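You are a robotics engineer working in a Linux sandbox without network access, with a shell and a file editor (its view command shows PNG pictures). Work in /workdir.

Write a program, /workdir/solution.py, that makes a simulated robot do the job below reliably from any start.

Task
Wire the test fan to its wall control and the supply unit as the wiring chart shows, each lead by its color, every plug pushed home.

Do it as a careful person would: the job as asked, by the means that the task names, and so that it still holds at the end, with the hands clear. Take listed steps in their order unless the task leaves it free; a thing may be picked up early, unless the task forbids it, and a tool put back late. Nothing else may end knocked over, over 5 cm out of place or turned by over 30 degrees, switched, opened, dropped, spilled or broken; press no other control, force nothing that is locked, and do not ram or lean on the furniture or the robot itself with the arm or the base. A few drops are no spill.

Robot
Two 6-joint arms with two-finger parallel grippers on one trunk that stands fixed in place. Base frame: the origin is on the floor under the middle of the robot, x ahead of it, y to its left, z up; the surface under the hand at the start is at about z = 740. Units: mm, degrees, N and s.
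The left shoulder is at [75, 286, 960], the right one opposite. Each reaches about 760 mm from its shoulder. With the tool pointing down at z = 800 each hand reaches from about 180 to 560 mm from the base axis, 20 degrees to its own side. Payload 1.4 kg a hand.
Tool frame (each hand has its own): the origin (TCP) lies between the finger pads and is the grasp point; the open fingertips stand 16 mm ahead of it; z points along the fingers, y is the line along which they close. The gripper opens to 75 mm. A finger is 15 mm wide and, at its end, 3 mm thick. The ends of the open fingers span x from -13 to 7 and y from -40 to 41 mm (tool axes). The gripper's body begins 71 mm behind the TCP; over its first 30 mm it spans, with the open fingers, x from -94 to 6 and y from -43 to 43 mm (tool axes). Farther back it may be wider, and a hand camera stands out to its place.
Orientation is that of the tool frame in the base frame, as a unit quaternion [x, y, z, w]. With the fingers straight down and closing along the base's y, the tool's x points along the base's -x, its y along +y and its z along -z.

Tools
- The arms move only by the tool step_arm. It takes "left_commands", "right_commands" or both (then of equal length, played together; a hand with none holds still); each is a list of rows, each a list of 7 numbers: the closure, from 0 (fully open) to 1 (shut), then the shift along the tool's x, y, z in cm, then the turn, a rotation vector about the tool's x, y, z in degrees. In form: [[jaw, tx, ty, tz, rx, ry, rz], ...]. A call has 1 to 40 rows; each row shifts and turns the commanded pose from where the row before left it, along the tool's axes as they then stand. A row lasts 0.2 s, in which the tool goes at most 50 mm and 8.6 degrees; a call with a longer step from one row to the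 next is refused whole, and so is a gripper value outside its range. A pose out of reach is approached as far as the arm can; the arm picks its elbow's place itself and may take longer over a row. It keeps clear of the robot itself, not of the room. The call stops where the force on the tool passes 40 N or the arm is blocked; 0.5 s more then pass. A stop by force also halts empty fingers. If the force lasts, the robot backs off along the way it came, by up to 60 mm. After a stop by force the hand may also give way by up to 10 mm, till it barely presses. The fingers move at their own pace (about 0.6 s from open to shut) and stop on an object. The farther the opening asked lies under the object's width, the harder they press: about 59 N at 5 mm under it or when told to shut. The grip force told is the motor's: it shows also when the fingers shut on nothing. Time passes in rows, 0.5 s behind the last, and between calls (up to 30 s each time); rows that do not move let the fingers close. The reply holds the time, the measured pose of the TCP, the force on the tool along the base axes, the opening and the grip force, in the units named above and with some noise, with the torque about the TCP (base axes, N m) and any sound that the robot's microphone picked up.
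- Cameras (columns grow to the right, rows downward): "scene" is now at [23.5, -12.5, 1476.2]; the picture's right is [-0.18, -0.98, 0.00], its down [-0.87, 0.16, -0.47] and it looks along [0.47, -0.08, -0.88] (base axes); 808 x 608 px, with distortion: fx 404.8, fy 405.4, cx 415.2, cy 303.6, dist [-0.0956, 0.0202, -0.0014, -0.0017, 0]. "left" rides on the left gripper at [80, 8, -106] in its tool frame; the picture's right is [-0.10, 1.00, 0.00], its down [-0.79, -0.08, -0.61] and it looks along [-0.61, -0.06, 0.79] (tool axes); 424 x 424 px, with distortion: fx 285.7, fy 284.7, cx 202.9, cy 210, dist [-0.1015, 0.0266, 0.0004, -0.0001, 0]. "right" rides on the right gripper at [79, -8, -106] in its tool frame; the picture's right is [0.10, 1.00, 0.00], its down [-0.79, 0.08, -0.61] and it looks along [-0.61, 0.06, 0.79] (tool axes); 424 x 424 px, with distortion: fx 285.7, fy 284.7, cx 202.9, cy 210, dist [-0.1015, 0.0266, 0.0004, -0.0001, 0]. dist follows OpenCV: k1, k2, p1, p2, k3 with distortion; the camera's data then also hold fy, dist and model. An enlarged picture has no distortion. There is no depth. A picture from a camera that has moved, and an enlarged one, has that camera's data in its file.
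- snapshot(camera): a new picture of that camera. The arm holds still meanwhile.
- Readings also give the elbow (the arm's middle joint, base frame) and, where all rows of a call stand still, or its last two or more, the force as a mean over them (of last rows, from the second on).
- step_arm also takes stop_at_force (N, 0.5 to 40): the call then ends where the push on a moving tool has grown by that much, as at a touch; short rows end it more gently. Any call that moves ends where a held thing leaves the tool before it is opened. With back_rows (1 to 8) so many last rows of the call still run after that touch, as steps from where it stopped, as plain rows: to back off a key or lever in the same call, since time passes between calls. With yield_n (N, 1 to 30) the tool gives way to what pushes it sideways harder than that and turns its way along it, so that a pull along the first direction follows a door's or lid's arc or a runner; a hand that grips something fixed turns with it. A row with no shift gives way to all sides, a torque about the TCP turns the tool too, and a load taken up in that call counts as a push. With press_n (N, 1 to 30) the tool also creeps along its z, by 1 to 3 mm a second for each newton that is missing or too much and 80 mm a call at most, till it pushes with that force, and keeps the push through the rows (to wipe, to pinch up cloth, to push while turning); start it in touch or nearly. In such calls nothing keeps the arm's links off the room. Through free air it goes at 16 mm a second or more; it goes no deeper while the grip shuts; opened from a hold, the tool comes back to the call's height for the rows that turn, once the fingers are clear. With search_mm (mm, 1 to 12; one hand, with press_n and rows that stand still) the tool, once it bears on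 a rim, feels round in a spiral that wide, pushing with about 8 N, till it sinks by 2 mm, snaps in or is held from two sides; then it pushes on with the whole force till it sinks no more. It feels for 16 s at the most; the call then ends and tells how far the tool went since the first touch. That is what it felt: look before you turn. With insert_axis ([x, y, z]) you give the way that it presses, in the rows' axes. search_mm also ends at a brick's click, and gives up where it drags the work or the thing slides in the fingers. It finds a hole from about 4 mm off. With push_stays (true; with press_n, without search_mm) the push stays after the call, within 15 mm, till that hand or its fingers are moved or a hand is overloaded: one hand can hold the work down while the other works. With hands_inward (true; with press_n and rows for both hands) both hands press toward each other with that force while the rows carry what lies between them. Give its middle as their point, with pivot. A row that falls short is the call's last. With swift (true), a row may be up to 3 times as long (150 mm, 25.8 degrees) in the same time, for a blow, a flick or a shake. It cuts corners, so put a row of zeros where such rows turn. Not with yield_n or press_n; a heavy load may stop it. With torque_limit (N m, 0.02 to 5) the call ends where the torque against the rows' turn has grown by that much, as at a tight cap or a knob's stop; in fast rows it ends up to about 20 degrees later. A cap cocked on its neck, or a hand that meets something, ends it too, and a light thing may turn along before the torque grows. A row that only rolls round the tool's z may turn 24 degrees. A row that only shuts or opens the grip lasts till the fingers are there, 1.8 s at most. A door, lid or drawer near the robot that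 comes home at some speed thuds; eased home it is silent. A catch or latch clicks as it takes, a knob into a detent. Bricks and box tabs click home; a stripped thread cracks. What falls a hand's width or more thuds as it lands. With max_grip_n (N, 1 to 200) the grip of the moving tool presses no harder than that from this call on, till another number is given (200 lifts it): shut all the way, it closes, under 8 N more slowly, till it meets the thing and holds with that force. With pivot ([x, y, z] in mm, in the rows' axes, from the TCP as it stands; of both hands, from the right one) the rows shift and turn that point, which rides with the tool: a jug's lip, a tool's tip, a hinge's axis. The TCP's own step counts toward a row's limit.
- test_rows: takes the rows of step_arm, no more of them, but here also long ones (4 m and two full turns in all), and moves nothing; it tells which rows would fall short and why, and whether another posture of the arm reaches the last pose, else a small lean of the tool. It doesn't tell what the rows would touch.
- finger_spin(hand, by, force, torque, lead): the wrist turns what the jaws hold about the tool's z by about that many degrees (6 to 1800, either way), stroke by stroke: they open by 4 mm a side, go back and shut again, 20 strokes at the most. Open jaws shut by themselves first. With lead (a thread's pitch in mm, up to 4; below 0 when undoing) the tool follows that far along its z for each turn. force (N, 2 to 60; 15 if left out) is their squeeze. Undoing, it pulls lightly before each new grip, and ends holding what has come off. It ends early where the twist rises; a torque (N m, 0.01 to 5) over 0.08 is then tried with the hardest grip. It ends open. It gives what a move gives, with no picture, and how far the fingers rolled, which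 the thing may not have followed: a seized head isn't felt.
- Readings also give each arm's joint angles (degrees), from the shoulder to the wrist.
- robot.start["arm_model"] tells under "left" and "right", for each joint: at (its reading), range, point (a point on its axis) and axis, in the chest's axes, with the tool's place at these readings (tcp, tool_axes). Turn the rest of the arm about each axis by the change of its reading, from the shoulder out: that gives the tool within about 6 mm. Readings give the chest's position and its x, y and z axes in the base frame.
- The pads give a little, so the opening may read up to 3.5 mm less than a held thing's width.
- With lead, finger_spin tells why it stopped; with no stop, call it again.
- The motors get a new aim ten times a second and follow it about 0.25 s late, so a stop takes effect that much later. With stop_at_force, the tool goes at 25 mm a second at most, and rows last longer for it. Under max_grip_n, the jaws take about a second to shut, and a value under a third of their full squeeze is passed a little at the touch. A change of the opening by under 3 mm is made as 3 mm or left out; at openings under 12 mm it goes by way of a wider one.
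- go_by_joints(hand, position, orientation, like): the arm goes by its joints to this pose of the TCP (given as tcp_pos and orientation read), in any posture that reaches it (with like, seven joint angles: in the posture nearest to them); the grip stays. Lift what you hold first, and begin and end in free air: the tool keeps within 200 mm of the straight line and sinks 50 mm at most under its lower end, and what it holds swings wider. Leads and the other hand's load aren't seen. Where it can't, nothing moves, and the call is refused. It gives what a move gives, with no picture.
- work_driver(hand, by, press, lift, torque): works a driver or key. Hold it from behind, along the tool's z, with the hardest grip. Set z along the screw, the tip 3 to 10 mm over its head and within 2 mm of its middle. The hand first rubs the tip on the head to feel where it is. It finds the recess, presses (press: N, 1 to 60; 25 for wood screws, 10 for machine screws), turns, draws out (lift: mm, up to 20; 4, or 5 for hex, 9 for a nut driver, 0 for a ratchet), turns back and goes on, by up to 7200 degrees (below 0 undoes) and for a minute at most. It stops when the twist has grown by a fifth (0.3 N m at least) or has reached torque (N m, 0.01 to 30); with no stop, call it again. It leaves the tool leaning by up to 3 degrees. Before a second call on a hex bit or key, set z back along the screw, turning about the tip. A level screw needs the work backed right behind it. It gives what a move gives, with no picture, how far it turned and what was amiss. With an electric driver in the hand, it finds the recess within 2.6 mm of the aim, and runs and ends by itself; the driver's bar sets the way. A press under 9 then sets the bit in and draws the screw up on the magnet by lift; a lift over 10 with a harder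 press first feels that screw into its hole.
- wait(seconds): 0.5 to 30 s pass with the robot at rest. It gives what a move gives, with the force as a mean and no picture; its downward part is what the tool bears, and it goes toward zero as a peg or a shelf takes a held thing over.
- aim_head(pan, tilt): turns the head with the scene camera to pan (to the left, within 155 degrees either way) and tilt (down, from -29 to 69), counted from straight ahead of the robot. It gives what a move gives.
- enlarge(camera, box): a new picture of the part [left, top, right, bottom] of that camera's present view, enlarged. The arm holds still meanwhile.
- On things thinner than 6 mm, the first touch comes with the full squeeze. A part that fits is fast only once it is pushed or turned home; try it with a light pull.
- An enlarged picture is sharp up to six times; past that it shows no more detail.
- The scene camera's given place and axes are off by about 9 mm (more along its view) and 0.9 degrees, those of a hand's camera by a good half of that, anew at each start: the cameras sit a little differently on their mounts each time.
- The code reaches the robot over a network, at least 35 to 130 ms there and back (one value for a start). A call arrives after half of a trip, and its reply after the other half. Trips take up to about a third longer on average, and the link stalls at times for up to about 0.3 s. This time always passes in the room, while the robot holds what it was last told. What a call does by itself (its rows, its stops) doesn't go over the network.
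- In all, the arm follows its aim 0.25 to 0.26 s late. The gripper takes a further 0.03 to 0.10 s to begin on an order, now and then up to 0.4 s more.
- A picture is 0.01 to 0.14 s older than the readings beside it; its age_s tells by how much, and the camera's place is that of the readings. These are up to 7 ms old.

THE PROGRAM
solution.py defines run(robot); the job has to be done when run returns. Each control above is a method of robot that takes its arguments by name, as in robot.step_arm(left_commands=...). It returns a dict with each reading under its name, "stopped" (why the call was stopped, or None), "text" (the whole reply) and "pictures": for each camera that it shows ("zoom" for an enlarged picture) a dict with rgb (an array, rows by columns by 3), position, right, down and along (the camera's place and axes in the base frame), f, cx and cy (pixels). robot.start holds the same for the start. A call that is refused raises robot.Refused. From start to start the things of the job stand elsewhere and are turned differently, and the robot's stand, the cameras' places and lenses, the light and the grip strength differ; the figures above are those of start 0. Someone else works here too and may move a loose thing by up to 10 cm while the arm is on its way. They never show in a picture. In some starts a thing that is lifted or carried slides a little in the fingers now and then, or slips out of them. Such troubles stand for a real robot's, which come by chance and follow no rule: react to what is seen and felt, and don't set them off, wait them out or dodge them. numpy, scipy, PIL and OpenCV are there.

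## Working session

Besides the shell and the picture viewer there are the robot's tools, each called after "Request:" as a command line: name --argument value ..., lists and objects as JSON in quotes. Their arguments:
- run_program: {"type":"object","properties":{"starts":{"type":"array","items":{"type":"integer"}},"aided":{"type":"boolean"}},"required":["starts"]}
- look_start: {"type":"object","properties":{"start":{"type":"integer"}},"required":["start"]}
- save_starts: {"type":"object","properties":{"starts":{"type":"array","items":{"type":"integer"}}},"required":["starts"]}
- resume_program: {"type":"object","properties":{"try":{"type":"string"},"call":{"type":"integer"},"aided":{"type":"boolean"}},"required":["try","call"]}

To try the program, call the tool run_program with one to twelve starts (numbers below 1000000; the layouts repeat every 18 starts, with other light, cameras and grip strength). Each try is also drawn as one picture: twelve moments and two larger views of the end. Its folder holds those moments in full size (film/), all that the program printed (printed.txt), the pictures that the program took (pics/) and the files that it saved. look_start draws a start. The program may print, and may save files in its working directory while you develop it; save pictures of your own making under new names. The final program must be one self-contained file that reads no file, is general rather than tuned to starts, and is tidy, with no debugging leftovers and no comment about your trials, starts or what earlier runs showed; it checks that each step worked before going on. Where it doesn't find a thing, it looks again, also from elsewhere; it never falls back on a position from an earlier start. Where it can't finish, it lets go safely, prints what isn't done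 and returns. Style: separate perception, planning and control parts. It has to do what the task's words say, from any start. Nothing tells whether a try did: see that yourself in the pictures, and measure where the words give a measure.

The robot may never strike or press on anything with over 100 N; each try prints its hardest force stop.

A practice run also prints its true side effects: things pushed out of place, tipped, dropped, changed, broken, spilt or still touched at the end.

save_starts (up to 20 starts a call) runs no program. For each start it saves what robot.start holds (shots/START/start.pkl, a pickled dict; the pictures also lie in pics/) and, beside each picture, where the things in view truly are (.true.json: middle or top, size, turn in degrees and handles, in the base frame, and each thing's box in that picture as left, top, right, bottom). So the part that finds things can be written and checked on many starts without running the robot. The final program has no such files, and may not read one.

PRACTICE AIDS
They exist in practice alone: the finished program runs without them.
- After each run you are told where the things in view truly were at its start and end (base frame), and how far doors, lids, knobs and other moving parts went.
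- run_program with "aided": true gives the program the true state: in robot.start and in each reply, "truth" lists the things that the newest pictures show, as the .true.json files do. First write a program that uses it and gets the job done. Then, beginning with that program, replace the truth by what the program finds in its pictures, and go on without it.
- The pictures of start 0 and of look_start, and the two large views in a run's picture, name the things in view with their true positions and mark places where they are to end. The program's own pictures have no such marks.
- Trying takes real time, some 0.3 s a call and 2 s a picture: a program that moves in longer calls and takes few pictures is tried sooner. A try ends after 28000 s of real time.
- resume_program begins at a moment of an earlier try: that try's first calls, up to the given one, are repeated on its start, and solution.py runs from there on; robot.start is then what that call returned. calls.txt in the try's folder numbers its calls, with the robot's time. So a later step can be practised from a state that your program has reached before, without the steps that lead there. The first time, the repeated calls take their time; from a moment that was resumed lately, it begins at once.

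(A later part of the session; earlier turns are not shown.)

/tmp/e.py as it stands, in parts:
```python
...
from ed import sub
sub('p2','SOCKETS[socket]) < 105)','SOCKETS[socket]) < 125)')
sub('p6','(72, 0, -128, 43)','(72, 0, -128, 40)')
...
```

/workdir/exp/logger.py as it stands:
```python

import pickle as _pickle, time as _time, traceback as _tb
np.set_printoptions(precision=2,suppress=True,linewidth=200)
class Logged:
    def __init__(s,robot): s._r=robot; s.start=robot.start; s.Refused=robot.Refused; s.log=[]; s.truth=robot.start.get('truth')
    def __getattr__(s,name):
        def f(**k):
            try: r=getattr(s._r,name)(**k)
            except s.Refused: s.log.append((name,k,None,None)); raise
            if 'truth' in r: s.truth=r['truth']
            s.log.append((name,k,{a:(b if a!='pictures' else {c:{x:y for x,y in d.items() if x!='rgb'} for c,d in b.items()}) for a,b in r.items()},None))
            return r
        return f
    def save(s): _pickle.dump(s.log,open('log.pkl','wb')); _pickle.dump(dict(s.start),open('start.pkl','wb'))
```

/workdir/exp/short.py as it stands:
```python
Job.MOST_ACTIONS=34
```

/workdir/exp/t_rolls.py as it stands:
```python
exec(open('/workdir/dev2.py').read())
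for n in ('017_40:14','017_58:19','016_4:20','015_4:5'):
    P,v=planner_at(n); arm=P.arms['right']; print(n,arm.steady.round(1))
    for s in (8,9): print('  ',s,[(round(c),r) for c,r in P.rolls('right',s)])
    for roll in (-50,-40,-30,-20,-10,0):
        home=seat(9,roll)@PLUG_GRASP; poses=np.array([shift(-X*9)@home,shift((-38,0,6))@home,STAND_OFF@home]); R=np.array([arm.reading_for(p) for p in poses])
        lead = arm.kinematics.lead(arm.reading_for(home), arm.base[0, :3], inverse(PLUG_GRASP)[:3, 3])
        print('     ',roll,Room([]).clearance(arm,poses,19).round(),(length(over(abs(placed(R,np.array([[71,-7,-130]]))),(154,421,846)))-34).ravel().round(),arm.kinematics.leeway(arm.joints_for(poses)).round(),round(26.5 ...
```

```bash
cd /workdir && cat src/p6*; cat ed.py mk.sh
```

```text
def hand_outline(opening):
    """Points on the outside of the fingers, the gripper's body, the camera and the wrist, in the heel frame."""
    heights = np.linspace(0, 85, 9)
    reaches, thicknesses = (np.interp(heights, -FINGER_SECTIONS[:, 0], sizes) for sizes in FINGER_SECTIONS.T[1:])
    fingers = [(-share * reach, side * (opening / 2 + thick), -height) for height, reach, thick
               in zip(heights, reaches, thicknesses) for share in (0, 0.5, 1) for side in (1, -1)]
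    return np.concatenate([fingers, grid((-100, -50, 0), (-43, 0, 43), (-87, -117)).reshape(-1, 3),
                           box_corners((78, 0, -126), (16, 22, 16)), box_corners((-50, 0, -200), (40, 40, 55))])


class Room:
    """What the hands keep clear of: the units, plugs in their sockets, the chart, the wall and the robot's body."""
    SPARE_ANGLE = 7.0
    HAND_BALLS = np.array([(72, 0, -128, 43), (-55, 0, -40, 84)])  # centres and radii that the robot keeps off its body

    def __init__(self, filled):
        plugs = [(SOCKETS[socket] - X * 25, (25, BODY_RADIUS, BODY_RADIUS)) for socket in filled]
        self.boxes = np.array([*FIXTURES, CHART_SPACE, WALL_SPACE, *plugs])

    def clearance(self, arm, heels, opening):
        """The room that the hand has to spare at these poses; the farther from the fingertips, the more it needs."""
        outline = hand_outline(opening)
        (x, y, z), gaps = np.moveaxis(np.float32(placed(heels, outline)), -1, 0), np.inf
        for (cx, cy, cz), (hx, hy, hz) in self.boxes:
            gaps = np.minimum(gaps, np.maximum(np.maximum(abs(x - cx) - hx, abs(y - cy) - hy), abs(z - cz) - hz))
        balls = placed(arm.motors_frame @ heels, self.HAND_BALLS[:, :3])
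        off_body = length(over(np.abs(balls), ROBOT_BODY)) - self.HAND_BALLS[:, 3]
        return np.minimum((gaps - 2 - 0.05 * length(outline)).min(-1), off_body.min(-1))

    def shortfall(self, arm, heels, opening):
        """How far these poses are from being both in the arm's reach and clear, in degrees and mm; 0 if they are."""
        heels = np.asarray(heels)
        return over(self.SPARE_ANGLE, arm.kinematics.leeway(arm.joints_for(heels))) + over(-self.clearance(arm, heels, opening))

    def route(self, arm, start, end, carrying=False):
        """Poses that lead from start to end as freely as may be, and their worst shortfall.

        A carried lead is taken along a straight line, or else close to one.
        """
        routes = []
        for lift in (0, 60):
            first, last = shift(Z * lift) @ start, shift(Z * lift) @ end
            for straight in (carrying, not carrying):
                middle = straight_path(first, last, 20, 6) if straight else arm.joint_path(first, last)
                poses = [first, *middle, end] if lift else middle
                places = np.array(poses)[:, :3, 3]
                detour = np.max(length(places - first[:3, 3]) + length(places - last[:3, 3])) - length((last - first)[:3, 3])
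                jumps = np.abs(np.diff(arm.joints_for(np.array([start, *poses])), axis=0)).max()
                worst = self.shortfall(arm, poses, PLUG_OPENING).max() + over(jumps, 25) + carrying * over(detour, 60 + lift)
                routes.append((poses, worst))
                if worst == 0:
                    return routes[-1]
        return min(routes, key=lambda route: route[1])

    def outlooks(self, arm):
        """Poses from which the arm's camera sees the sockets, spread over its reach; the first sees the most."""
        places = grid([0], np.arange(-10, -461, -25), [SOCKET_HEIGHT]).reshape(-1, 3)
        views = []
        for yaw, wanted_y in ((0, -210), (-25, 0), (25, -470)):
            poses = level_pose(places, np.full(len(places), yaw)) @ shift((-65 - abs(yaw) / 2, 0, 70)) @ PLUG_GRASP
            poses = poses[self.shortfall(arm, poses, FULL_OPENING) == 0]
            views += sorted(poses, key=lambda pose: abs(pose[1, 3] - wanted_y))[:1]
        return views


@dataclass
class PlugIn:
    """Take a lying plug and push it into its socket."""
    hand: str
    colour: str
    plug: np.ndarray
    socket: int
    roll: float

    @property
    def stations(self):
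        taken, home = self.plug @ PLUG_GRASP, seat(self.socket, self.roll) @ PLUG_GRASP
        return [(HOVER @ taken, taken), (STAND_OFF @ home, home)]


@dataclass
class PushHome:
    """Take hold of a plug that stands out of its socket by a gap, and push it home."""
    hand: str
    colour: str
    gap: float
    socket: int
    roll: float

    @property
    def stations(self):
        home = seat(self.socket, self.roll) @ PLUG_GRASP
        return [(STAND_OFF @ home, home)]


@dataclass
class Relay:
    """Take a lead by its cord or a plug and lay that part down elsewhere, to get at its plugs."""
    hand: str
    colour: str
    taken: np.ndarray
    laid: np.ndarray
    opening: float

    @property
    def stations(self):
        return [(HOVER @ pose, pose) for pose in (self.taken, self.laid)]


class Chain:
    """A lead as a chain of links that drag on the bench and resist bending; its end links are the plugs."""
    LINK, LIFTED, STIFFNESS, STEPS = 24.0, 150.0, 250.0 ** 2, 8

    def __init__(self, lead):
        cord, unseen = lead.cord * (1, 1, 0), [end for end in lead.loose if lead.plugs[end] is None]
        hidden = over(CORD_LENGTHS[lead.colour], arc_lengths(cord)[-1]) / max(len(unseen), 1)
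        ways = [unit(part[0] - part[5]) if plug is None else plug[:3, 0] for part, plug in zip((cord, cord[::-1]), lead.plugs)]
        cord = np.array([cord[0] + (0 in unseen) * hidden * ways[0], *cord, cord[-1] + (1 in unseen) * hidden * ways[1]])
        arcs = arc_lengths(cord)
        nodes = np.column_stack([np.interp(np.linspace(0, arcs[-1], int(arcs[-1] / self.LINK) + 2), arcs, axis) for axis in cord.T])
        self.nodes = np.array([nodes[0] - PLUG_TAIL[0] * ways[0], *nodes, nodes[-1] - PLUG_TAIL[0] * ways[1]])
        self.drags = [2 if socket is None else 300 for socket in lead.sockets]

    @property
    def overhanging(self):
        return self.nodes[(self.nodes[:, 0] < BENCH_FRONT - 10) | (self.nodes[:, 1] < BENCH_RIGHT - 10)]

    def middle(self, link):
        return self.nodes[link:link + 2].mean(0)

    @staticmethod
    def plug(nodes, end):
        front, tail = (nodes[..., -1, :], nodes[..., -2, :]) if end else (nodes[..., 0, :], nodes[..., 1, :])
        return level_pose(front * (1, 1, 0) + Z * BODY_RADIUS, heading(front - tail))

    @staticmethod
    def bends(nodes):
        return wrapped(np.diff(heading(np.diff(nodes, axis=-2))))

    def trailing(self, nodes, drag, ways, yaws):
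        """How nodes that trail from a hold, with this drag on their plug, lie from it after each way and turn.

        In each small step they slide and bend as little as they can. Places are complex numbers here.
        """
        places, step = np.tile(nodes @ (1, 1j, 0), (len(ways), 1)), (ways @ (1, 1j, 0))[:, None] / self.STEPS
        spin, joints = 1j * np.radians(yaws)[:, None] / self.STEPS, len(nodes) - 1
        drags = np.minimum(arc_lengths(nodes) / self.LIFTED, 1) ** 2
        drags[-2:] *= drag
        for _ in range(self.STEPS):
            swings = 1j * (places[:, :, None] - places[:, None, :-1]) * np.tri(len(nodes), joints, -1)
            weighted = np.swapaxes(swings.conj(), 1, 2) * drags
            bends = np.linalg.solve((weighted @ swings).real + self.STIFFNESS * np.eye(joints),
                                    -(weighted @ (step + spin * places)[..., None]).real)[..., 0]
            links = np.diff(places) * np.exp(1j * np.cumsum(bends, 1))
            places = np.cumsum(np.hstack([places[:, :1], links]), 1) * np.exp(spin)
        return np.stack([places.real, places.imag, 0 * places.real], -1)

    def dragged(self, link, ways, yaws):
        """The nodes after a link has been moved by each of these ways and turns."""
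        nodes = self.nodes - self.middle(link)
        first, last = (self.trailing(part, drag, ways, yaws) for part, drag in zip((nodes[link::-1], nodes[link + 1:]), self.drags))
        return np.hstack([first[:, ::-1], last]) + self.middle(link) + ways[:, None]


def cheapest(options):
    """The actions of (cost, action) pairs, best first."""
    return [action for _, action in sorted(options, key=lambda option: option[0])]


class Planner:
    """Chooses the next action from how the leads lie. Costs are in rough millimetres of trouble."""
    WANTED_PUSH, RELAY_COST = 30.0, 50.0
    LYING = 13.0  # the height up to which a cord counts as lying on the bench
    LATER = 0.4  # the weight of an end that will be dragged about before its turn comes
    BEND_KEPT = 28.0  # a loose end that is bent by much more springs straight
    DOUBTS = np.array([nudge(np.r_[0, aside, 0, 0, 0, yaw], PLUG_TAIL) for aside, yaw in ((6, 12), (-6, -12))])

    def __init__(self, room, arms, wiring, leads, gaps, tried, misses):
        self.room, self.arms, self.wiring = room, arms, wiring
        self.leads, self.gaps, self.tried, self.misses = leads, gaps, tried, misses
        self.best_rolls = {}

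    def rolls(self, hand, socket):
        """(cost, roll), best first, for pushing at a socket; rolled, the soft wrist joints share the load."""
        if (hand, socket) not in self.best_rolls:
            arm, options = self.arms[hand], []
            room = Room(set(self.gaps) - {socket})
            for roll in range(-60, 61, 10):
                home = seat(socket, roll) @ PLUG_GRASP
                lead = arm.kinematics.lead(arm.reading_for(home), arm.base[0, :3], inverse(PLUG_GRASP)[:3, 3])
                push = min(self.WANTED_PUSH, Kinematics.GREATEST_LEAD / np.abs(lead).max())
                poses = np.array([shift(-X * 9) @ home, shift(-X * 36) @ home, STAND_OFF @ home])
                leeway = arm.kinematics.leeway(np.array([*arm.joints_for(poses), arm.joints_for(home) + push * lead])).min()
                if leeway > Room.SPARE_ANGLE and room.clearance(arm, poses, RELEASE_OPENING).min() > 0:
                    cost = (3 + 6 * self.tried[PushHome, socket]) * (self.WANTED_PUSH - push) + abs(roll) / 6 + over(20, leeway) / 2
                    rings_hidden = (socket == 0 and roll > 25) or (socket == len(SOCKETS) - 1 and roll < -25)
                    options.append((cost + 60 * rings_hidden + 15 * self.tried[hand, socket, np.sign(roll)], roll))
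            self.best_rolls[hand, socket] = sorted(options)
        return self.best_rolls[hand, socket]

    def crowding(self, colour, poses, opening, xs):
        """How closely other leads lie to where the fingers come down beside these level poses."""
        others = [lead.marks[lead.marks[:, 2] < self.LYING] * (1, 1, 0) for lead in self.leads if lead.colour != colour]
        spots = placed(poses, grid(xs, (-opening / 2 - 1, 0, opening / 2 + 1), [0]).reshape(-1, 3)) * (1, 1, 0)
        return 4 * over(9, cKDTree(np.concatenate(others + [[Z * 1e3]])).query(spots)[0].min(-1))

    def fouling(self, colour, heels, opening, sight_slope=0.0):
        """How much the arching cords of other leads are in the way of the fingers, or of the sight behind them."""
        arches = [lead.cord[lead.cord[:, 2] > self.LYING][::3] for lead in self.leads if lead.colour != colour]
        x, y, z = np.moveaxis((np.concatenate(arches + [[-Z * 1e3]]) - heels[..., None, :3, 3]) @ heels[..., :3, :3], -1, 0)
        reach, thickness = (np.interp(-z, -FINGER_SECTIONS[:, 0], sizes) for sizes in FINGER_SECTIONS.T[1:])
        gaps = np.maximum(np.maximum(x + sight_slope * z, -reach - x), np.maximum(z, abs(y) - opening / 2 - thickness))
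        return 5 * np.minimum(over(11, gaps.min(-1)), 16)

    def plug_crowding(self, colour, plugs):
        return (self.crowding(colour, plugs, PLUG_OPENING, (-28, -21, -14)) + self.crowding(colour, plugs, 0, (-7, 0, 7)) / 3
                + self.fouling(colour, plugs @ PLUG_GRASP, PLUG_OPENING, 0.55))

    def taking_shortfall(self, hand, plugs):
        heels = plugs @ PLUG_GRASP
        return (self.room.shortfall(self.arms[hand], [heels, HOVER @ heels], PLUG_OPENING).max(0)
                + over(BENCH_FRONT + 10, heels[..., 0, 3]) + over(heels[..., 1, 3], BENCH_LEFT - 25))

    def pairings(self, lead, chain):
        """(cost, {end: socket}) of the ways to give a lead's loose ends their sockets; crossing it over costs."""
        free = [socket for socket, colour in enumerate(self.wiring) if colour == lead.colour and socket not in self.gaps]
        ends = sorted(lead.loose, key=lambda end: -chain.nodes[-end, 1])
        crossing = length(SOCKETS[free[0]] - SOCKETS[free[-1]]) ** 2 / 400
        return [(0, dict(zip(ends, free))), (crossing, dict(zip(ends, free[::-1])))][:len(free)]

    def awkwardness(self, lead, nodes, end, socket):
        """The cost of bringing an end into a socket, were the lead to lie about in each of these ways."""
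        plugs = Chain.plug(nodes, end)[:, None] @ self.DOUBTS
        costs = []
        for hand in self.arms:
            shortfall = self.taking_shortfall(hand, plugs)
            costs.append((60 * (shortfall > 0) + 2 * shortfall).mean(1) + (self.rolls(hand, socket) + [(1e3,)])[0][0])
        bend = np.abs(Chain.bends(nodes[:, -6:] if end else nodes[:, :6]).sum(1))
        return np.min(costs, 0) + self.plug_crowding(lead.colour, plugs).mean(1) + 4 * over(bend, self.BEND_KEPT)

    def plug_ins(self, lead, chain):
        """(cost, action) for each way to plug in an end of this lead as it lies, and so to drag the other."""
        for crossing, pairs in self.pairings(lead, chain):
            for end, socket in pairs.items():
                plug, link = lead.plugs[end], end * (len(chain.nodes) - 2)
                if plug is None:
                    continue
                way = (SOCKETS[socket] + PLUG_TAIL / 2 - chain.middle(link)) * (1, 1, 0)
                nodes = chain.dragged(link, way[None], -heading(plug[None, :3, 0]))
                cost = crossing + self.plug_crowding(lead.colour, plug) + length(way) / 40 + 30 * self.tried[PlugIn, socket]
                if len(pairs) == 2:
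                    cost += self.LATER * self.awkwardness(lead, nodes, 1 - end, pairs[1 - end])[0] + self.mess(lead, nodes)[0]
                for hand, arm in self.arms.items():
                    if self.taking_shortfall(hand, plug) == 0:
                        strain = over(20, arm.kinematics.leeway(arm.joints_for(plug @ PLUG_GRASP)))
                        yield from ((cost + strain + more, PlugIn(hand, lead.colour, plug, socket, roll))
                                    for more, roll in self.rolls(hand, socket))

    def holds(self, lead, chain):
        """(cost, link, hand, heel, opening) of the best hold of each hand on each link that shows.

        An overhanging end is drawn in from afar: lifted, it would tip what lies on it off the bench.
        """
        links, seen = np.diff(chain.nodes, axis=0), cKDTree(lead.cord * (1, 1, 0))
        for link, way in enumerate(links):
            away = {0: link, 1: len(links) - 1 - link}
            end = min(lead.loose, key=away.get)
            distance, nearest = seen.query(chain.nodes[link] + way / 2)
            if away[end] == 0 and lead.plugs[end] is not None:
                spot, radius, opening, rolls = body_middle(lead.plugs[end]), BODY_RADIUS, PLUG_OPENING, range(-24, 25, 8)
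            elif distance < CORD_STEP and lead.cord[nearest, 2] < 1.5 * self.LYING:
                spot, radius, opening, rolls = lead.cord[nearest], CORD_RADIUS, CORD_OPENING, range(-12, 13, 6)
            else:
                continue
            frame = level_pose((*spot[:2], radius), heading(way))
            leans = list(product((0, 180), (0, 15, 30), rolls))
            heels = np.array([frame @ turn(Z * flip) @ shift(-X * 5) @ grasp(radius, opening, tilt, roll)
                              for flip, tilt, roll in leans])
            cost = self.crowding(lead.colour, frame, opening, (-8, 0, 8)) + 2 * away[end] + 5 * (away[end] > 0)
            cost += self.fouling(lead.colour, heels, opening) + 100 * over(BENCH_FRONT + 18, spot[0])
            cost += sum(30 for place in self.misses if length(place - spot) < 30)
            cost += over(220, length(chain.overhanging - spot)).max(initial=0)
            for hand, arm in self.arms.items():
                shortfalls = self.room.shortfall(arm, [heels, HOVER @ heels], opening).max(0)
                costs = cost + 1e3 * (shortfalls > 0) + [(tilt + 2 * abs(roll)) / (2 + radius) for _, tilt, roll in leans]
                costs += over(35, arm.kinematics.leeway(arm.joints_for(heels))) / 3
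                if costs.min() < 1e3:
                    yield costs.min(), link, hand, heels[costs.argmin()], opening

    def mess(self, lead, nodes):
        """The cost of a lead's loose plugs lying near an edge or the units, and of its cord lying over other plugs."""
        x, y, _ = np.moveaxis(nodes[:, [node for end in lead.loose for node in ((0, 1, 3), (-1, -2, -4))[end]]], -1, 0)
        cost = 2 * (over(BENCH_FRONT + 25, x) + over(y, BENCH_LEFT - 20) + over(BENCH_RIGHT + 50, y) + over(x, -10) / 2).max(1)
        for plug in (plug for other in self.leads if other is not lead for plug in other.plugs if plug is not None):
            cost += over(22, length(nodes - body_middle(plug)).min(1))
        return cost

    def relays(self, lead, chain):
        """(cost, action) for the best ways to lay a lead so that a plug of it is easier to take."""
        moves = grid(np.arange(-125, 126, 25), np.arange(-160, 161, 40), [0], np.arange(-125, 126, 25)).reshape(-1, 4)
        holds = sorted(self.holds(lead, chain), key=lambda hold: hold[0])
        halves = [[hold for hold in holds if (2 * hold[1] < len(chain.nodes) - 1) == half][:4] for half in (True, False)]
        for cost, link, hand, heel, opening in halves[0] + halves[1]:
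            pivot = chain.middle(link)
            laid = level_pose(pivot + moves[:, :3], moves[:, 3]) @ shift(-pivot) @ heel
            usable = (laid[:, 0, 3] > BENCH_FRONT + 25) & (length(moves) > 45)
            if lead.sockets[0] is not None:
                tether = CORD_LENGTHS[lead.colour] - arc_lengths(chain.nodes[link:-1])[-1] - 45
                usable &= length(laid[:, :3, 3] - chain.nodes[1]) < max(tether, length(pivot - chain.nodes[1]))
            usable[usable] = self.room.shortfall(self.arms[hand], [laid[usable], HOVER @ laid[usable]], opening + 10).max(0) == 0
            if usable.any():
                ways, yaws = moves[usable, :3], moves[usable, 3]
                nodes, afters = chain.dragged(link, ways, yaws), []
                for crossing, pairs in self.pairings(lead, chain):
                    ends = [self.awkwardness(lead, nodes, end, socket) for end, socket in pairs.items()]
                    afters.append(crossing + self.LATER * np.sum(ends, 0) + (1 - self.LATER) * np.min(ends, 0))
                costs = cost + np.min(afters, 0) + self.mess(lead, nodes) + length(ways) / 12
                costs += length(Chain.bends(nodes) - Chain.bends(chain.nodes)) / 2
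                yield from ((costs[k], Relay(hand, lead.colour, heel, laid[usable][k], opening)) for k in np.argsort(costs)[:2])

    def turn_for(self, lead):
        """When a lead's turn comes.

        One that may slide off the bench is first. The short leads go in before the long ones, whose
        cords would lie across their plugs. A lead that has given trouble waits for a while.
        """
        at_risk = len(lead.loose) == 2 and len(Chain(lead).overhanging) > 0
        return (-1 if at_risk else COLOURS.index(lead.colour)) + over(self.tried[lead.colour], 5)

    def actions(self):
        """All sensible actions, best first."""
        for socket, gap in self.gaps.items():
            if gap and self.tried[PushHome, socket] < 5:
                yield from cheapest((cost, PushHome(hand, self.wiring[socket], gap, socket, roll))
                                    for hand in self.arms for cost, roll in self.rolls(hand, socket))
        for lead in sorted((lead for lead in self.leads if lead.loose), key=self.turn_for):
            chain, detour = Chain(lead), self.RELAY_COST + 10 * self.tried[Relay, lead.colour]
            plug_ins = list(self.plug_ins(lead, chain))
            yield from cheapest(option for option in plug_ins if option[0] <= detour)
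            yield from cheapest([option for option in plug_ins if option[0] > detour]
                                + [(cost + detour, relay) for cost, relay in self.relays(lead, chain)])

    def whole_route(self, action):
        """The hand's poses all through an action, from where it is parked; None if there is no clear way."""
        arm = self.arms[action.hand]
        poses = [arm.pose_at(PARKED)]
        for number, (above, there) in enumerate(action.stations):
            way, worst = self.room.route(arm, poses[-1], above, carrying=number > 0)
            if worst > 3:
                return None
            poses += [*way, there, above]
        return poses


import glob
def sub(f,a,b):
    f=glob.glob('/workdir/src/'+f+'*')[0]; s=open(f).read(); assert s.count(a)==1,(f,a,s.count(a)); open(f,'w').write(s.replace(a,b))
#!/bin/sh
# mk.sh [final]: build solution.py
cd /workdir; if [ "$1" = final ]; then cat src/p*.py > solution.py; else cat src/p*.py exp/logger.py exp/hooks.py $1 > solution.py; fi; python3 -m py_compile solution.py; python3 -m pyflakes solution.py 2>/dev/null
```

```bash
cd /workdir && sed -i "s/sub('p2'/sub('p3'/" /tmp/e.py; python3 /tmp/e.py && ./mk.sh exp/short.py; python3 exp/t_rolls.py | grep '^   9'; cat exp/v_plan.py
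```

```text
   9 [(31, -30), (61, -40)]
   9 [(31, -30), (61, -40)]
   9 [(31, -30), (61, -40)]
   9 [(31, -30), (61, -40), (121, -50), (210, -60)]
# python3 exp/v_plan.py 016_15:8 ...: planned action with predicted shape, and the headings each arm can pick
exec(open('/workdir/dev2.py').read())
ims=[]
for name in sys.argv[1:]:
    P,v=planner_at(name,True); t=time.time(); A=[]
    for a in P.actions():
        if P.whole_route(a) is not None: A.append(a)
        if len(A)==2: break
    print(name,'%.1fs'%(time.time()-t),[describe(a) for a in A]); im=draw_leads(v,P.leads)
    if os.environ.get('FAN'):
        G=grid(np.arange(-240,-20,50),np.arange(-650,151,50),[6],np.arange(0,360,10))
        for h,c,r in(('left',(255,255,255),22),('right',(0,0,0),14)):
            if h not in P.arms: continue
            ok=P.taking_shortfall(h,level_pose(G[...,:3],G[...,3]))==0
            for g in G[ok]: cv2.line(im,*map(tuple,np.int32(v.project([g[:3]+(r-7)*level_way(g[3]),g[:3]+r*level_way(g[3])]))),c,1)
    for a in A[:1]:
        lead=[l for l in P.leads if l.colour==a.colour][0]; ch=Chain(lead)
        if isinstance(a,Relay):
            link=np.argmin([length((ch.middle(i)-a.taken[:3,3])[:2]) for i in range(len(ch.nodes)-1)]); M=a.laid@inverse(a.taken)
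            N=ch.dragged(link,(moved(M,ch.middle(link))-ch.middle(link))[None],turn_of(M)[2:])[0]
            cv2.polylines(im,[np.int32(v.project(N))],False,(255,0,255),3); dots(im,v.project(a.taken[:3,3]),(255,255,0),12); dots(im,v.project(a.laid[:3,3]),(255,0,255),12)
        elif isinstance(a,PlugIn): dots(im,v.project(a.plug[:3,3]),(0,255,0),25)
    ims.append(label(im,name,1))
montage(ims,'/workdir/pics/m.png',2,.68)
```

```bash
cd /workdir && cat src/p8* src/p9*
```

```text
PLUG_WIDTHS, THINNEST_HOLD = (8.5, 12.3), 0.4  # what the gripper reads on a plug alone, and at least on a cord
SEEN_WELL, SEEN_ROUGHLY = (0.4, 0.1, 0.1, 0.3, 0.3, 0.3), (0.5, 0.5, 0.5, 0.3, 1.0, 0.3)
AT_PLUG, AT_CORD = (4, 4, 1, 1e3, 1e3, 1e3), (12, 12, 1.5, 1e3, 1e3, 1e3)
STRADDLED, GRIPPED = (10, 3.5, 2.5, 5, 2.5), (8, 0.5, 2.5, 6, 1.5)  # how far a plug may be off its place in the hand


def take_bearings(arm, plugs, reach):
    """Learn from the sockets in view, beside these plugs, where the hand truly is; tells whether they showed."""
    view, free = arm.look()
    correction = find_sockets(view, free * view.beside(map(plug_solid, plugs)), reach)
    if correction is not None:
        arm.calibration.learn(arm.reading, correction @ arm.pose, SEEN_ROUGHLY)
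    return correction is not None


def touch_down(arm, height):
    """Lower the hand from about this height over the bench till its fingertips rest on it."""
    arm.move_by(-Z * (height + arm.lag[2] + 3))
    for _ in range(9):
        before = arm.pose[2, 3]
        arm.move_by(-Z * 2.5)
        if arm.lag[2] < -6 and before - arm.pose[2, 3] < 1.0:
            return
    raise Trouble("the fingertips don't meet the bench")


def learn_place(arm, heel, spread):
    """Take in that the hand has got to the place of this planned pose, unless the lead has been moved since."""
    if length((arm.pose - heel)[:3, 3] * (1, 1, 2)) < 16:
        arm.calibration.learn(arm.reading, pose_of(heel[:3, 3], arm.pose[:3, :3]), spread)


def look_in_hand(arm):
    """A close view, in the heel frame, of what is between the fingers, and its mask of them."""
    view, _ = arm.look(box_corners(body_middle(arm.pose @ inverse(PLUG_GRASP)), (24, 15, 15)))
    view.pose = arm.mount
    return view, beside_fingers(view, np.eye(4), arm.opening, 0.2)


def plug_in_hand(looks, spread):
    plug = fit_plug_in_hand(looks, inverse(PLUG_GRASP), spread)
    if plug is None:
        raise Trouble("no plug shows between the fingers")
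    return plug


def off_grasp(plug):
    """How far a plug in the heel frame lies ahead of, left of and above its place in the grasp."""
    return moved(PLUG_GRASP @ plug, PLUG_PIVOT) - PLUG_PIVOT


def take_plug(arm, colour, mapped):
    """From over a lying plug, take it in the grasp for plugging in.

    The hand's camera looks along the plug, so in that direction the map counts unless it is far off.
    """
    plug = mapped
    for height, reach, swing, far_off in ((55, 34, 24, 13), (24, 16, 8, 25)):
        arm.move(shift(Z * height) @ plug @ PLUG_GRASP, speed=20)
        seen = sight_plug(*arm.look(box_corners(body_middle(plug), (reach + 25, reach + 25, 15))), colour, plug, reach, swing)
        if seen is not None:
            along = (plug - seen)[:3, 3] @ seen[:3, 0]
            plug = seen @ shift(X * along * (abs(along) < far_off))
        elif plug is mapped:
            raise Trouble(f"the {colour} plug isn't where it was seen")
    goal = plug @ PLUG_GRASP
    for tolerance in (2.5, 3.0, 4.0, 5.0):
        arm.settle(shift(Z * 7) @ goal, 1.5)
        touch_down(arm, 7)
        ahead, left, above = off_grasp(plug_in_hand([look_in_hand(arm)], STRADDLED))
        if abs(ahead) < tolerance and above > -2.8:
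            break
        goal = pose_of(arm.pose[:3, 3] + plug[:3, :3] @ (0.8 * ahead, left, min(above, 0)), goal[:3, :3])
        arm.move_by(Z * 14, speed=7)
        if above < -2.8:  # a fingertip stands on a cord
            arm.set_opening(RELEASE_OPENING)
    else:
        raise Trouble(f"the fingers don't get down beside the {colour} plug")
    arm.open_to(0)
    if not PLUG_WIDTHS[0] < arm.opening < PLUG_WIDTHS[1]:
        raise Trouble(f"the fingers didn't close on the {colour} plug alone")
    learn_place(arm, mapped @ PLUG_GRASP, AT_PLUG)


def take_lead(arm, colour, heel, leads):
    """From over a lead, take it as planned; gives the shift between the plan and what the hand found."""
    found = np.eye(4)
    for height, reach in ((55, 30), (18, 10)):
        arm.move(shift(Z * height) @ found @ heel, speed=20)
        view, free = arm.look(box_corners((found @ heel)[:3, 3], (2 * reach + 20, 2 * reach + 20, 10)))
        view.pose = inverse(found) @ view.pose
        way = sight_leads(view, free, leads, colour, heel[:3, 3], reach)
        if way is None:
            raise Trouble(f"the {colour} lead isn't where it was seen")
        found = found @ shift(way)
    arm.settle(shift(Z * 12) @ found @ heel, 1.5)
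    touch_down(arm, 7)
    arm.open_to(0)
    if arm.opening < THINNEST_HOLD:
        raise Trouble(f"the fingers missed the {colour} lead")
    learn_place(arm, heel, AT_CORD)
    return shift((arm.pose - heel)[:3, 3])


def lay_down(arm, room, heel):
    """Carry what the hand holds to the bench, till the fingertips rest on it at this pose."""
    arm.travel(room, HOVER @ heel, carrying=True)
    arm.move(shift(Z * 14) @ heel, speed=14)
    touch_down(arm, 7)


class Insertion:
    """Putting the plug in an arm's hand into a socket, watched by that hand's camera.

    Places, ways and forces are given in the frame of the plug's seat.
    """
    AIMS = ((0, 0), (0, 2.2), (0, -2.2), (2.2, 0), (-2.2, 0), (0, 4), (0, -4))
    FEELING_FORCE, FIRM, SURELY_IN = 4.5, 22.0, 6.0
    PUSHES = (9, 12, 15, 18, 20, 22, 24, 26, 28, 30, 32, 32, 32, 32)

    def __init__(self, arm, socket, roll, other_plugs):
        self.arm, self.socket, self.seat, self.other_plugs = arm, socket, seat(socket, roll), other_plugs
        self.plug, self.snaps = inverse(PLUG_GRASP), arm.link.snaps

    @property
    def snapped(self):
        return self.arm.link.snaps > self.snaps

    def on_axis(self, x):
        """Where a point of the plug's axis is."""
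        return moved(inverse(self.seat) @ self.arm.pose @ self.plug, X * x)

    @property
    def tip(self):
        return self.on_axis(PIN_LENGTH)

    @property
    def sight(self):
        """The way from the camera to the pin's tip, for a millimetre into the socket."""
        way = moved(inverse(self.plug), self.arm.mount[:3, 3]) - X * PIN_LENGTH
        return way / way[0]

    @property
    def spot(self):
        """The place on the unit's face that the pin's tip covers in the camera's view."""
        return self.tip - self.sight * self.tip[0]

    def pose_with_tip(self, tip):
        return self.seat @ shift(tip - X * PIN_LENGTH) @ inverse(self.plug)

    def push(self, tip, force):
        self.arm.push(self.pose_with_tip(tip), self.seat[:3, :3] @ force, moved(self.plug, X * PIN_LENGTH))

    def watch(self):
        """Correct the hand's pose by the rings around the socket."""
        arm, sockets = self.arm, sockets_around(self.socket)
        if arm.opening < PLUG_WIDTHS[0]:
            raise Trouble("the plug slipped out of the fingers")
        view, free = arm.look(np.concatenate([box_corners(centre, (1, 15, 15)) for centre in SOCKETS[sockets]]))
        free *= view.beside(map(plug_solid, [arm.pose @ self.plug, *self.other_plugs]))
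        correction = track_sockets(view, free, sockets)
        if correction is not None:
            arm.calibration.learn(arm.reading, correction @ arm.pose, SEEN_WELL, lasting=False)

    def line_up(self):
        """Bring the plug before the socket. Two looks against different backgrounds tell how it sits in the hand."""
        looks = [look_in_hand(self.arm)]
        self.plug = plug_in_hand(looks, GRIPPED)
        self.arm.move(self.pose_with_tip(-19 * self.sight), self.pose_with_tip(-14 * self.sight), speed=8)
        self.plug = plug_in_hand([*looks, look_in_hand(self.arm)], GRIPPED)

    def take_hold(self, gap):
        """Grip the plug that stands out of the socket by this gap."""
        plug = self.seat @ shift(-X * gap)
        self.arm.settle(plug @ PLUG_GRASP @ OFF_PLUG, 1.5)
        take_bearings(self.arm, [plug, *self.other_plugs], 8)
        self.arm.settle(plug @ PLUG_GRASP, 1.0)
        self.arm.open_to(0)
        self.watch()
        self.plug = inverse(self.arm.pose) @ plug

    def approach(self):
        """Bring the pin to the socket along the camera's line of sight, where its distance doesn't matter."""
        depths = [-np.inf] * 2
        for _ in range(24):
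            self.watch()
            depths.append(self.tip[0])
            if self.tip[0] > 14 or (self.tip[0] > -8 and self.arm.lag[0] > 5 and depths[-1] - depths[-3] < 1.5):
                self.plug = self.plug @ shift(self.sight * (np.clip(self.tip[0], -1, 4.5) - self.tip[0]))
                return
            advance = 3.5 if self.tip[0] < -8 else 2.2 if length(self.spot) < 1.5 else 0.7
            self.arm.move_by(self.seat[:3, :3] @ (advance * self.sight - 0.7 * self.spot))
        raise Trouble("the pin doesn't reach the socket")

    def feel_for_hole(self):
        """Steer the pin over the ring under a light push, till it sinks or is held from the sides."""
        touched, aims, sideways = self.tip[0], [np.r_[0, aim] for aim in self.AIMS], 0.6
        for _ in range(24):
            before, way = self.spot, aims[0] - self.spot
            if self.tip[0] > 3 and length(way) < 2:
                return
            self.push(self.tip + way, X * self.FEELING_FORCE + sideways * unit(way))
            self.watch()
            if self.tip[0] > min(self.SURELY_IN, touched + 4.5) or sideways > 3.5:
                return
            if (aims[0] - self.spot) @ unit(way) < 0.5:
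                aims, sideways = aims[1:], max(0.6, sideways - 0.6)
            elif (self.spot - before) @ unit(way) < 0.5:
                sideways += 0.6
            if not aims:
                break
        raise Trouble("the pin doesn't find the hole")

    def press_home(self):
        """Push harder and harder, steering the plug's rear into line, till it snaps in; then seat it firmly."""
        steering = np.zeros(3)
        for force in self.PUSHES:
            self.push(X * (self.tip[0] + 4), X * force + steering)
            if self.snapped:
                if force < self.FIRM:
                    self.push(X * (self.tip[0] + 4), X * min(force + 5, self.FIRM) + steering)
                return
            self.watch()
            if force >= self.FIRM and self.tip[0] > PIN_LENGTH - 0.3:
                return
            if force >= 15 and self.tip[0] < 4.5 + over(length(self.tip[1:]), 2):
                raise Trouble("the pin isn't in the hole")
            astray = self.on_axis(PLUG_GRASP[0, 3]) * (0, 1, 1)
            steering = np.clip(steering - 0.6 * over(length(astray), 0.7) * unit(astray), -5, 5)
        raise Trouble("the plug doesn't snap in")

    def attempt(self, *steps):
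        """Go through these steps and ease off; tells whether the socket now holds the plug against a light pull."""
        with reported(f"At socket {self.socket + 1}"):
            for step in steps:
                step()
        self.arm.ease_off()
        if self.snapped:
            return True
        self.watch()
        depth = self.tip[0]
        if not self.SURELY_IN + 2 < depth < PIN_LENGTH + 3:
            self.arm.move_by(-X * 20)
            self.arm.ease_off()
        return self.tip[0] > depth - 8


# ======================================================================================
# Job
# ======================================================================================

class Job:
    """Looks at the bench, does the best next action, and so on till every plug is home."""
    MOST_ACTIONS = 60
    HEAD_AIMS = ((0, 55), (-45, 55), (45, 55), (0, 35))
    SEEN_HOME, SEEN_OUT = 0.0, 3.0  # gaps up to which a plug looks home, without and with a snap heard

    def __init__(self, robot):
        self.link = Link(robot)
        self.arms = {hand: Arm(self.link, hand) for hand in HANDS}
        self.scene, self.leads, self.gaps, self.snapped = None, [], {}, set()
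        self.oriented, self.tried, self.misses = set(), Counter(), []

    @property
    def room(self):
        return Room(self.gaps)

    @property
    def undone(self):
        return [socket for socket in range(len(SOCKETS)) if self.gaps.get(socket) != 0]

    def plugs_beside(self, socket=None):
        return [shift(SOCKETS[other] - X * gap) for other, gap in self.gaps.items() if other != socket]

    def close_up(self, centre, half):
        return View(self.link.picture("scene", self.scene.box_around(box_corners(centre, half))), self.scene.pose)

    def find_bench(self, first_aim=None):
        """Place the scene camera in the bench frame; gives the base's pose there."""
        for aim in (first_aim, *self.HEAD_AIMS):
            if aim:
                self.link.call("aim_head", pan=aim[0], tilt=aim[1])
            self.scene = View(self.link.picture("scene"))
            for guess in guess_benches(self.scene):
                self.scene.pose = inverse(guess) @ self.scene.given_pose
                correction = confirm_bench(self.close_up(SOCKETS.mean(0), (30, 300, 60)))
                if correction is not None:
                    self.scene.pose = correction @ self.scene.pose
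                    bench = guess @ inverse(correction)
                    return inverse(level_pose((*bench[:2, 3], BENCH_TOP), heading(bench[:3, 0])))
        raise Trouble("the units with their sockets don't show anywhere")

    def check_sockets(self):
        """See which sockets hold a plug, and by what gap each plug stands out.

        A plug that wasn't heard to snap in counts as home only once it has had a second push.
        """
        self.gaps = {}
        for sockets in UNIT_SOCKETS:
            view = self.close_up(SOCKETS[sockets].mean(0) - X * 20, (40, 100, 10))
            for socket in sockets:
                gap = socket_gap(view, socket)
                if gap is not None:
                    home = gap <= self.SEEN_OUT if socket in self.snapped else gap <= self.SEEN_HOME and self.tried[PushHome, socket]
                    self.gaps[socket] = 0 if home else max(gap, 0.5)
        self.snapped -= set(self.undone)

    def survey(self):
        """See, with both arms parked, how the plugs sit and the leads lie."""
        self.check_sockets()
        view = top_view([self.close_up((-100, y, 0), (200, 175, 1)) for y in (70, -250, -570)])
        hands = [moved(arm.pose, hand_outline(FULL_OPENING)) for arm in self.arms.values()]
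        body = moved(self.scene.pose @ inverse(self.scene.given_pose), box_corners(Z * ROBOT_BODY[2], (*ROBOT_BODY[:2] + 18, 1)))
        self.leads = find_leads(view, view.beside([body, *hands]), {socket: WIRING[socket] for socket in self.gaps})

    def next_action(self):
        """The best action whose whole route the robot holds to be in reach; None if there is none."""
        calibrations = {hand: arm.calibration for hand, arm in self.arms.items() if hand in self.oriented}
        planner = Planner(self.room, calibrations, WIRING, self.leads, self.gaps, self.tried, self.misses)
        for action in planner.actions():
            route = planner.whole_route(action)
            if route is not None and self.arms[action.hand].reaches(route):
                return action
        return None

    def orient(self, arm):
        """Let an arm learn from several views of the sockets how its readings are off."""
        arm.set_opening(FULL_OPENING)
        for pose in self.room.outlooks(arm.calibration):
            if arm.reaches(self.room.route(arm.calibration, arm.pose, pose)[0]):
                arm.travel(self.room, pose)
                if not arm.mount_known:
                    arm.measure_mount(View(self.link.picture(arm.hand)))
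                if take_bearings(arm, self.plugs_beside(), 19 if arm.hand in self.oriented else 35):
                    self.oriented.add(arm.hand)

    def relay(self, arm, action):
        arm.set_opening(action.opening)
        arm.travel(self.room, HOVER @ action.taken)
        try:
            found = take_lead(arm, action.colour, action.taken, self.leads)
            arm.move(shift(Z * 35) @ arm.pose, speed=12)
            lay_down(arm, self.room, found @ action.laid)
        except Trouble:
            self.misses.append(action.taken[:3, 3])
            raise
        finally:
            arm.open_to(action.opening)
        for socket, colour in enumerate(WIRING):
            self.tried[PlugIn, socket] *= colour != action.colour

    def plug_in(self, arm, action):
        (above, _), (before, _) = action.stations
        others = self.plugs_beside(action.socket)
        arm.set_opening(PLUG_OPENING)
        arm.travel(self.room, above)
        take_plug(arm, action.colour, action.plug)
        arm.move(HOVER @ arm.pose, speed=14)
        insertion = Insertion(arm, action.socket, action.roll, others)
        for _ in range(3):
            arm.travel(self.room, before, carrying=True)
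            take_bearings(arm, [*others, arm.pose @ inverse(PLUG_GRASP)], 16)
            insertion.line_up()
            if insertion.attempt(insertion.approach, insertion.feel_for_hole, insertion.press_home):
                return self.leave_plug(arm, action, insertion)
        raise Trouble(f"the {action.colour} plug doesn't go into its socket")

    def push_home(self, arm, action):
        (before, _), = action.stations
        arm.set_opening(RELEASE_OPENING)
        arm.travel(self.room, before)
        take_bearings(arm, self.plugs_beside(), 16)
        insertion = Insertion(arm, action.socket, action.roll, self.plugs_beside(action.socket))
        try:
            insertion.take_hold(action.gap)
            insertion.attempt(insertion.press_home)
        finally:
            self.leave_plug(arm, action, insertion)

    def leave_plug(self, arm, action, insertion):
        if insertion.snapped:
            self.snapped.add(action.socket)
        arm.open_to(RELEASE_OPENING)
        arm.move(arm.pose @ OFF_PLUG, speed=7)

    def withdraw(self, arm):
        """Lay down what the hand still holds, and park the arm."""
        if arm.closure == 1:
            with reported("While laying a plug down"):
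                if arm.opening > THINNEST_HOLD and arm.pose[2, 3] > 20:
                    arm.move(shift((-25, 0, 15)) @ arm.pose, speed=10)
                    spot = np.clip(arm.pose[:3, 3], (BENCH_FRONT + 100, -550, BODY_RADIUS), (-90, 100, BODY_RADIUS))
                    lay_down(arm, self.room, level_pose(spot, heading(arm.pose[:3, 2])) @ PLUG_GRASP)
        for _ in range(3):
            with reported("While lifting the hand"):
                if arm.opening < CORD_OPENING - 2:
                    arm.open_to(RELEASE_OPENING)
                x, _, z = arm.pose[:3, 3]
                if z < (150 if x > -60 else 45):
                    arm.move((STAND_OFF if x > -60 and z > 20 else HOVER) @ arm.pose, speed=15)
            with reported("While parking"):
                return arm.park(self.room)
        raise Trouble(f"the {arm.hand} arm can't be drawn back")

    def do(self, action):
        arm = self.arms[action.hand]
        if isinstance(action, Relay):
            self.tried.update([action.colour, (Relay, action.colour)])
        else:
            self.tried.update([action.colour, (type(action), action.socket), (action.hand, action.socket, np.sign(action.roll))])
        try:
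            with reported(f"With the {action.colour} lead"):
                {PlugIn: self.plug_in, PushHome: self.push_home, Relay: self.relay}[type(action)](arm, action)
        finally:
            self.withdraw(arm)

    def work(self):
        for arm in reversed(self.arms.values()):
            arm.move(*arm.calibration.joint_path(arm.pose, arm.calibration.pose_at(PARKED)))
        base = self.find_bench()
        for arm in self.arms.values():
            arm.calibration.base = base
            with reported("While taking bearings"):
                self.orient(arm)
            self.withdraw(arm)
        pan = self.link.reading["head pan, tilt"][0]
        other_aims = [(pan - 25, 55), (pan + 25, 55), (pan, 68)]
        self.survey()
        for _ in range(self.MOST_ACTIONS):
            if not self.undone:
                return
            action = self.next_action()
            if action is not None:
                self.do(action)
            elif other_aims:
                self.find_bench(other_aims.pop())
            else:
                raise Trouble("no way shows to get at the remaining plugs")
            self.survey()


def run(robot):
    job = Job(robot)
    with reported("Giving up"):
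        job.work()
    for socket in job.undone:
        print(f"Not done: no {WIRING[socket]} plug is home in socket {socket + 1} from the left.")
    if not job.undone:
        print("All ten plugs are home.")
```

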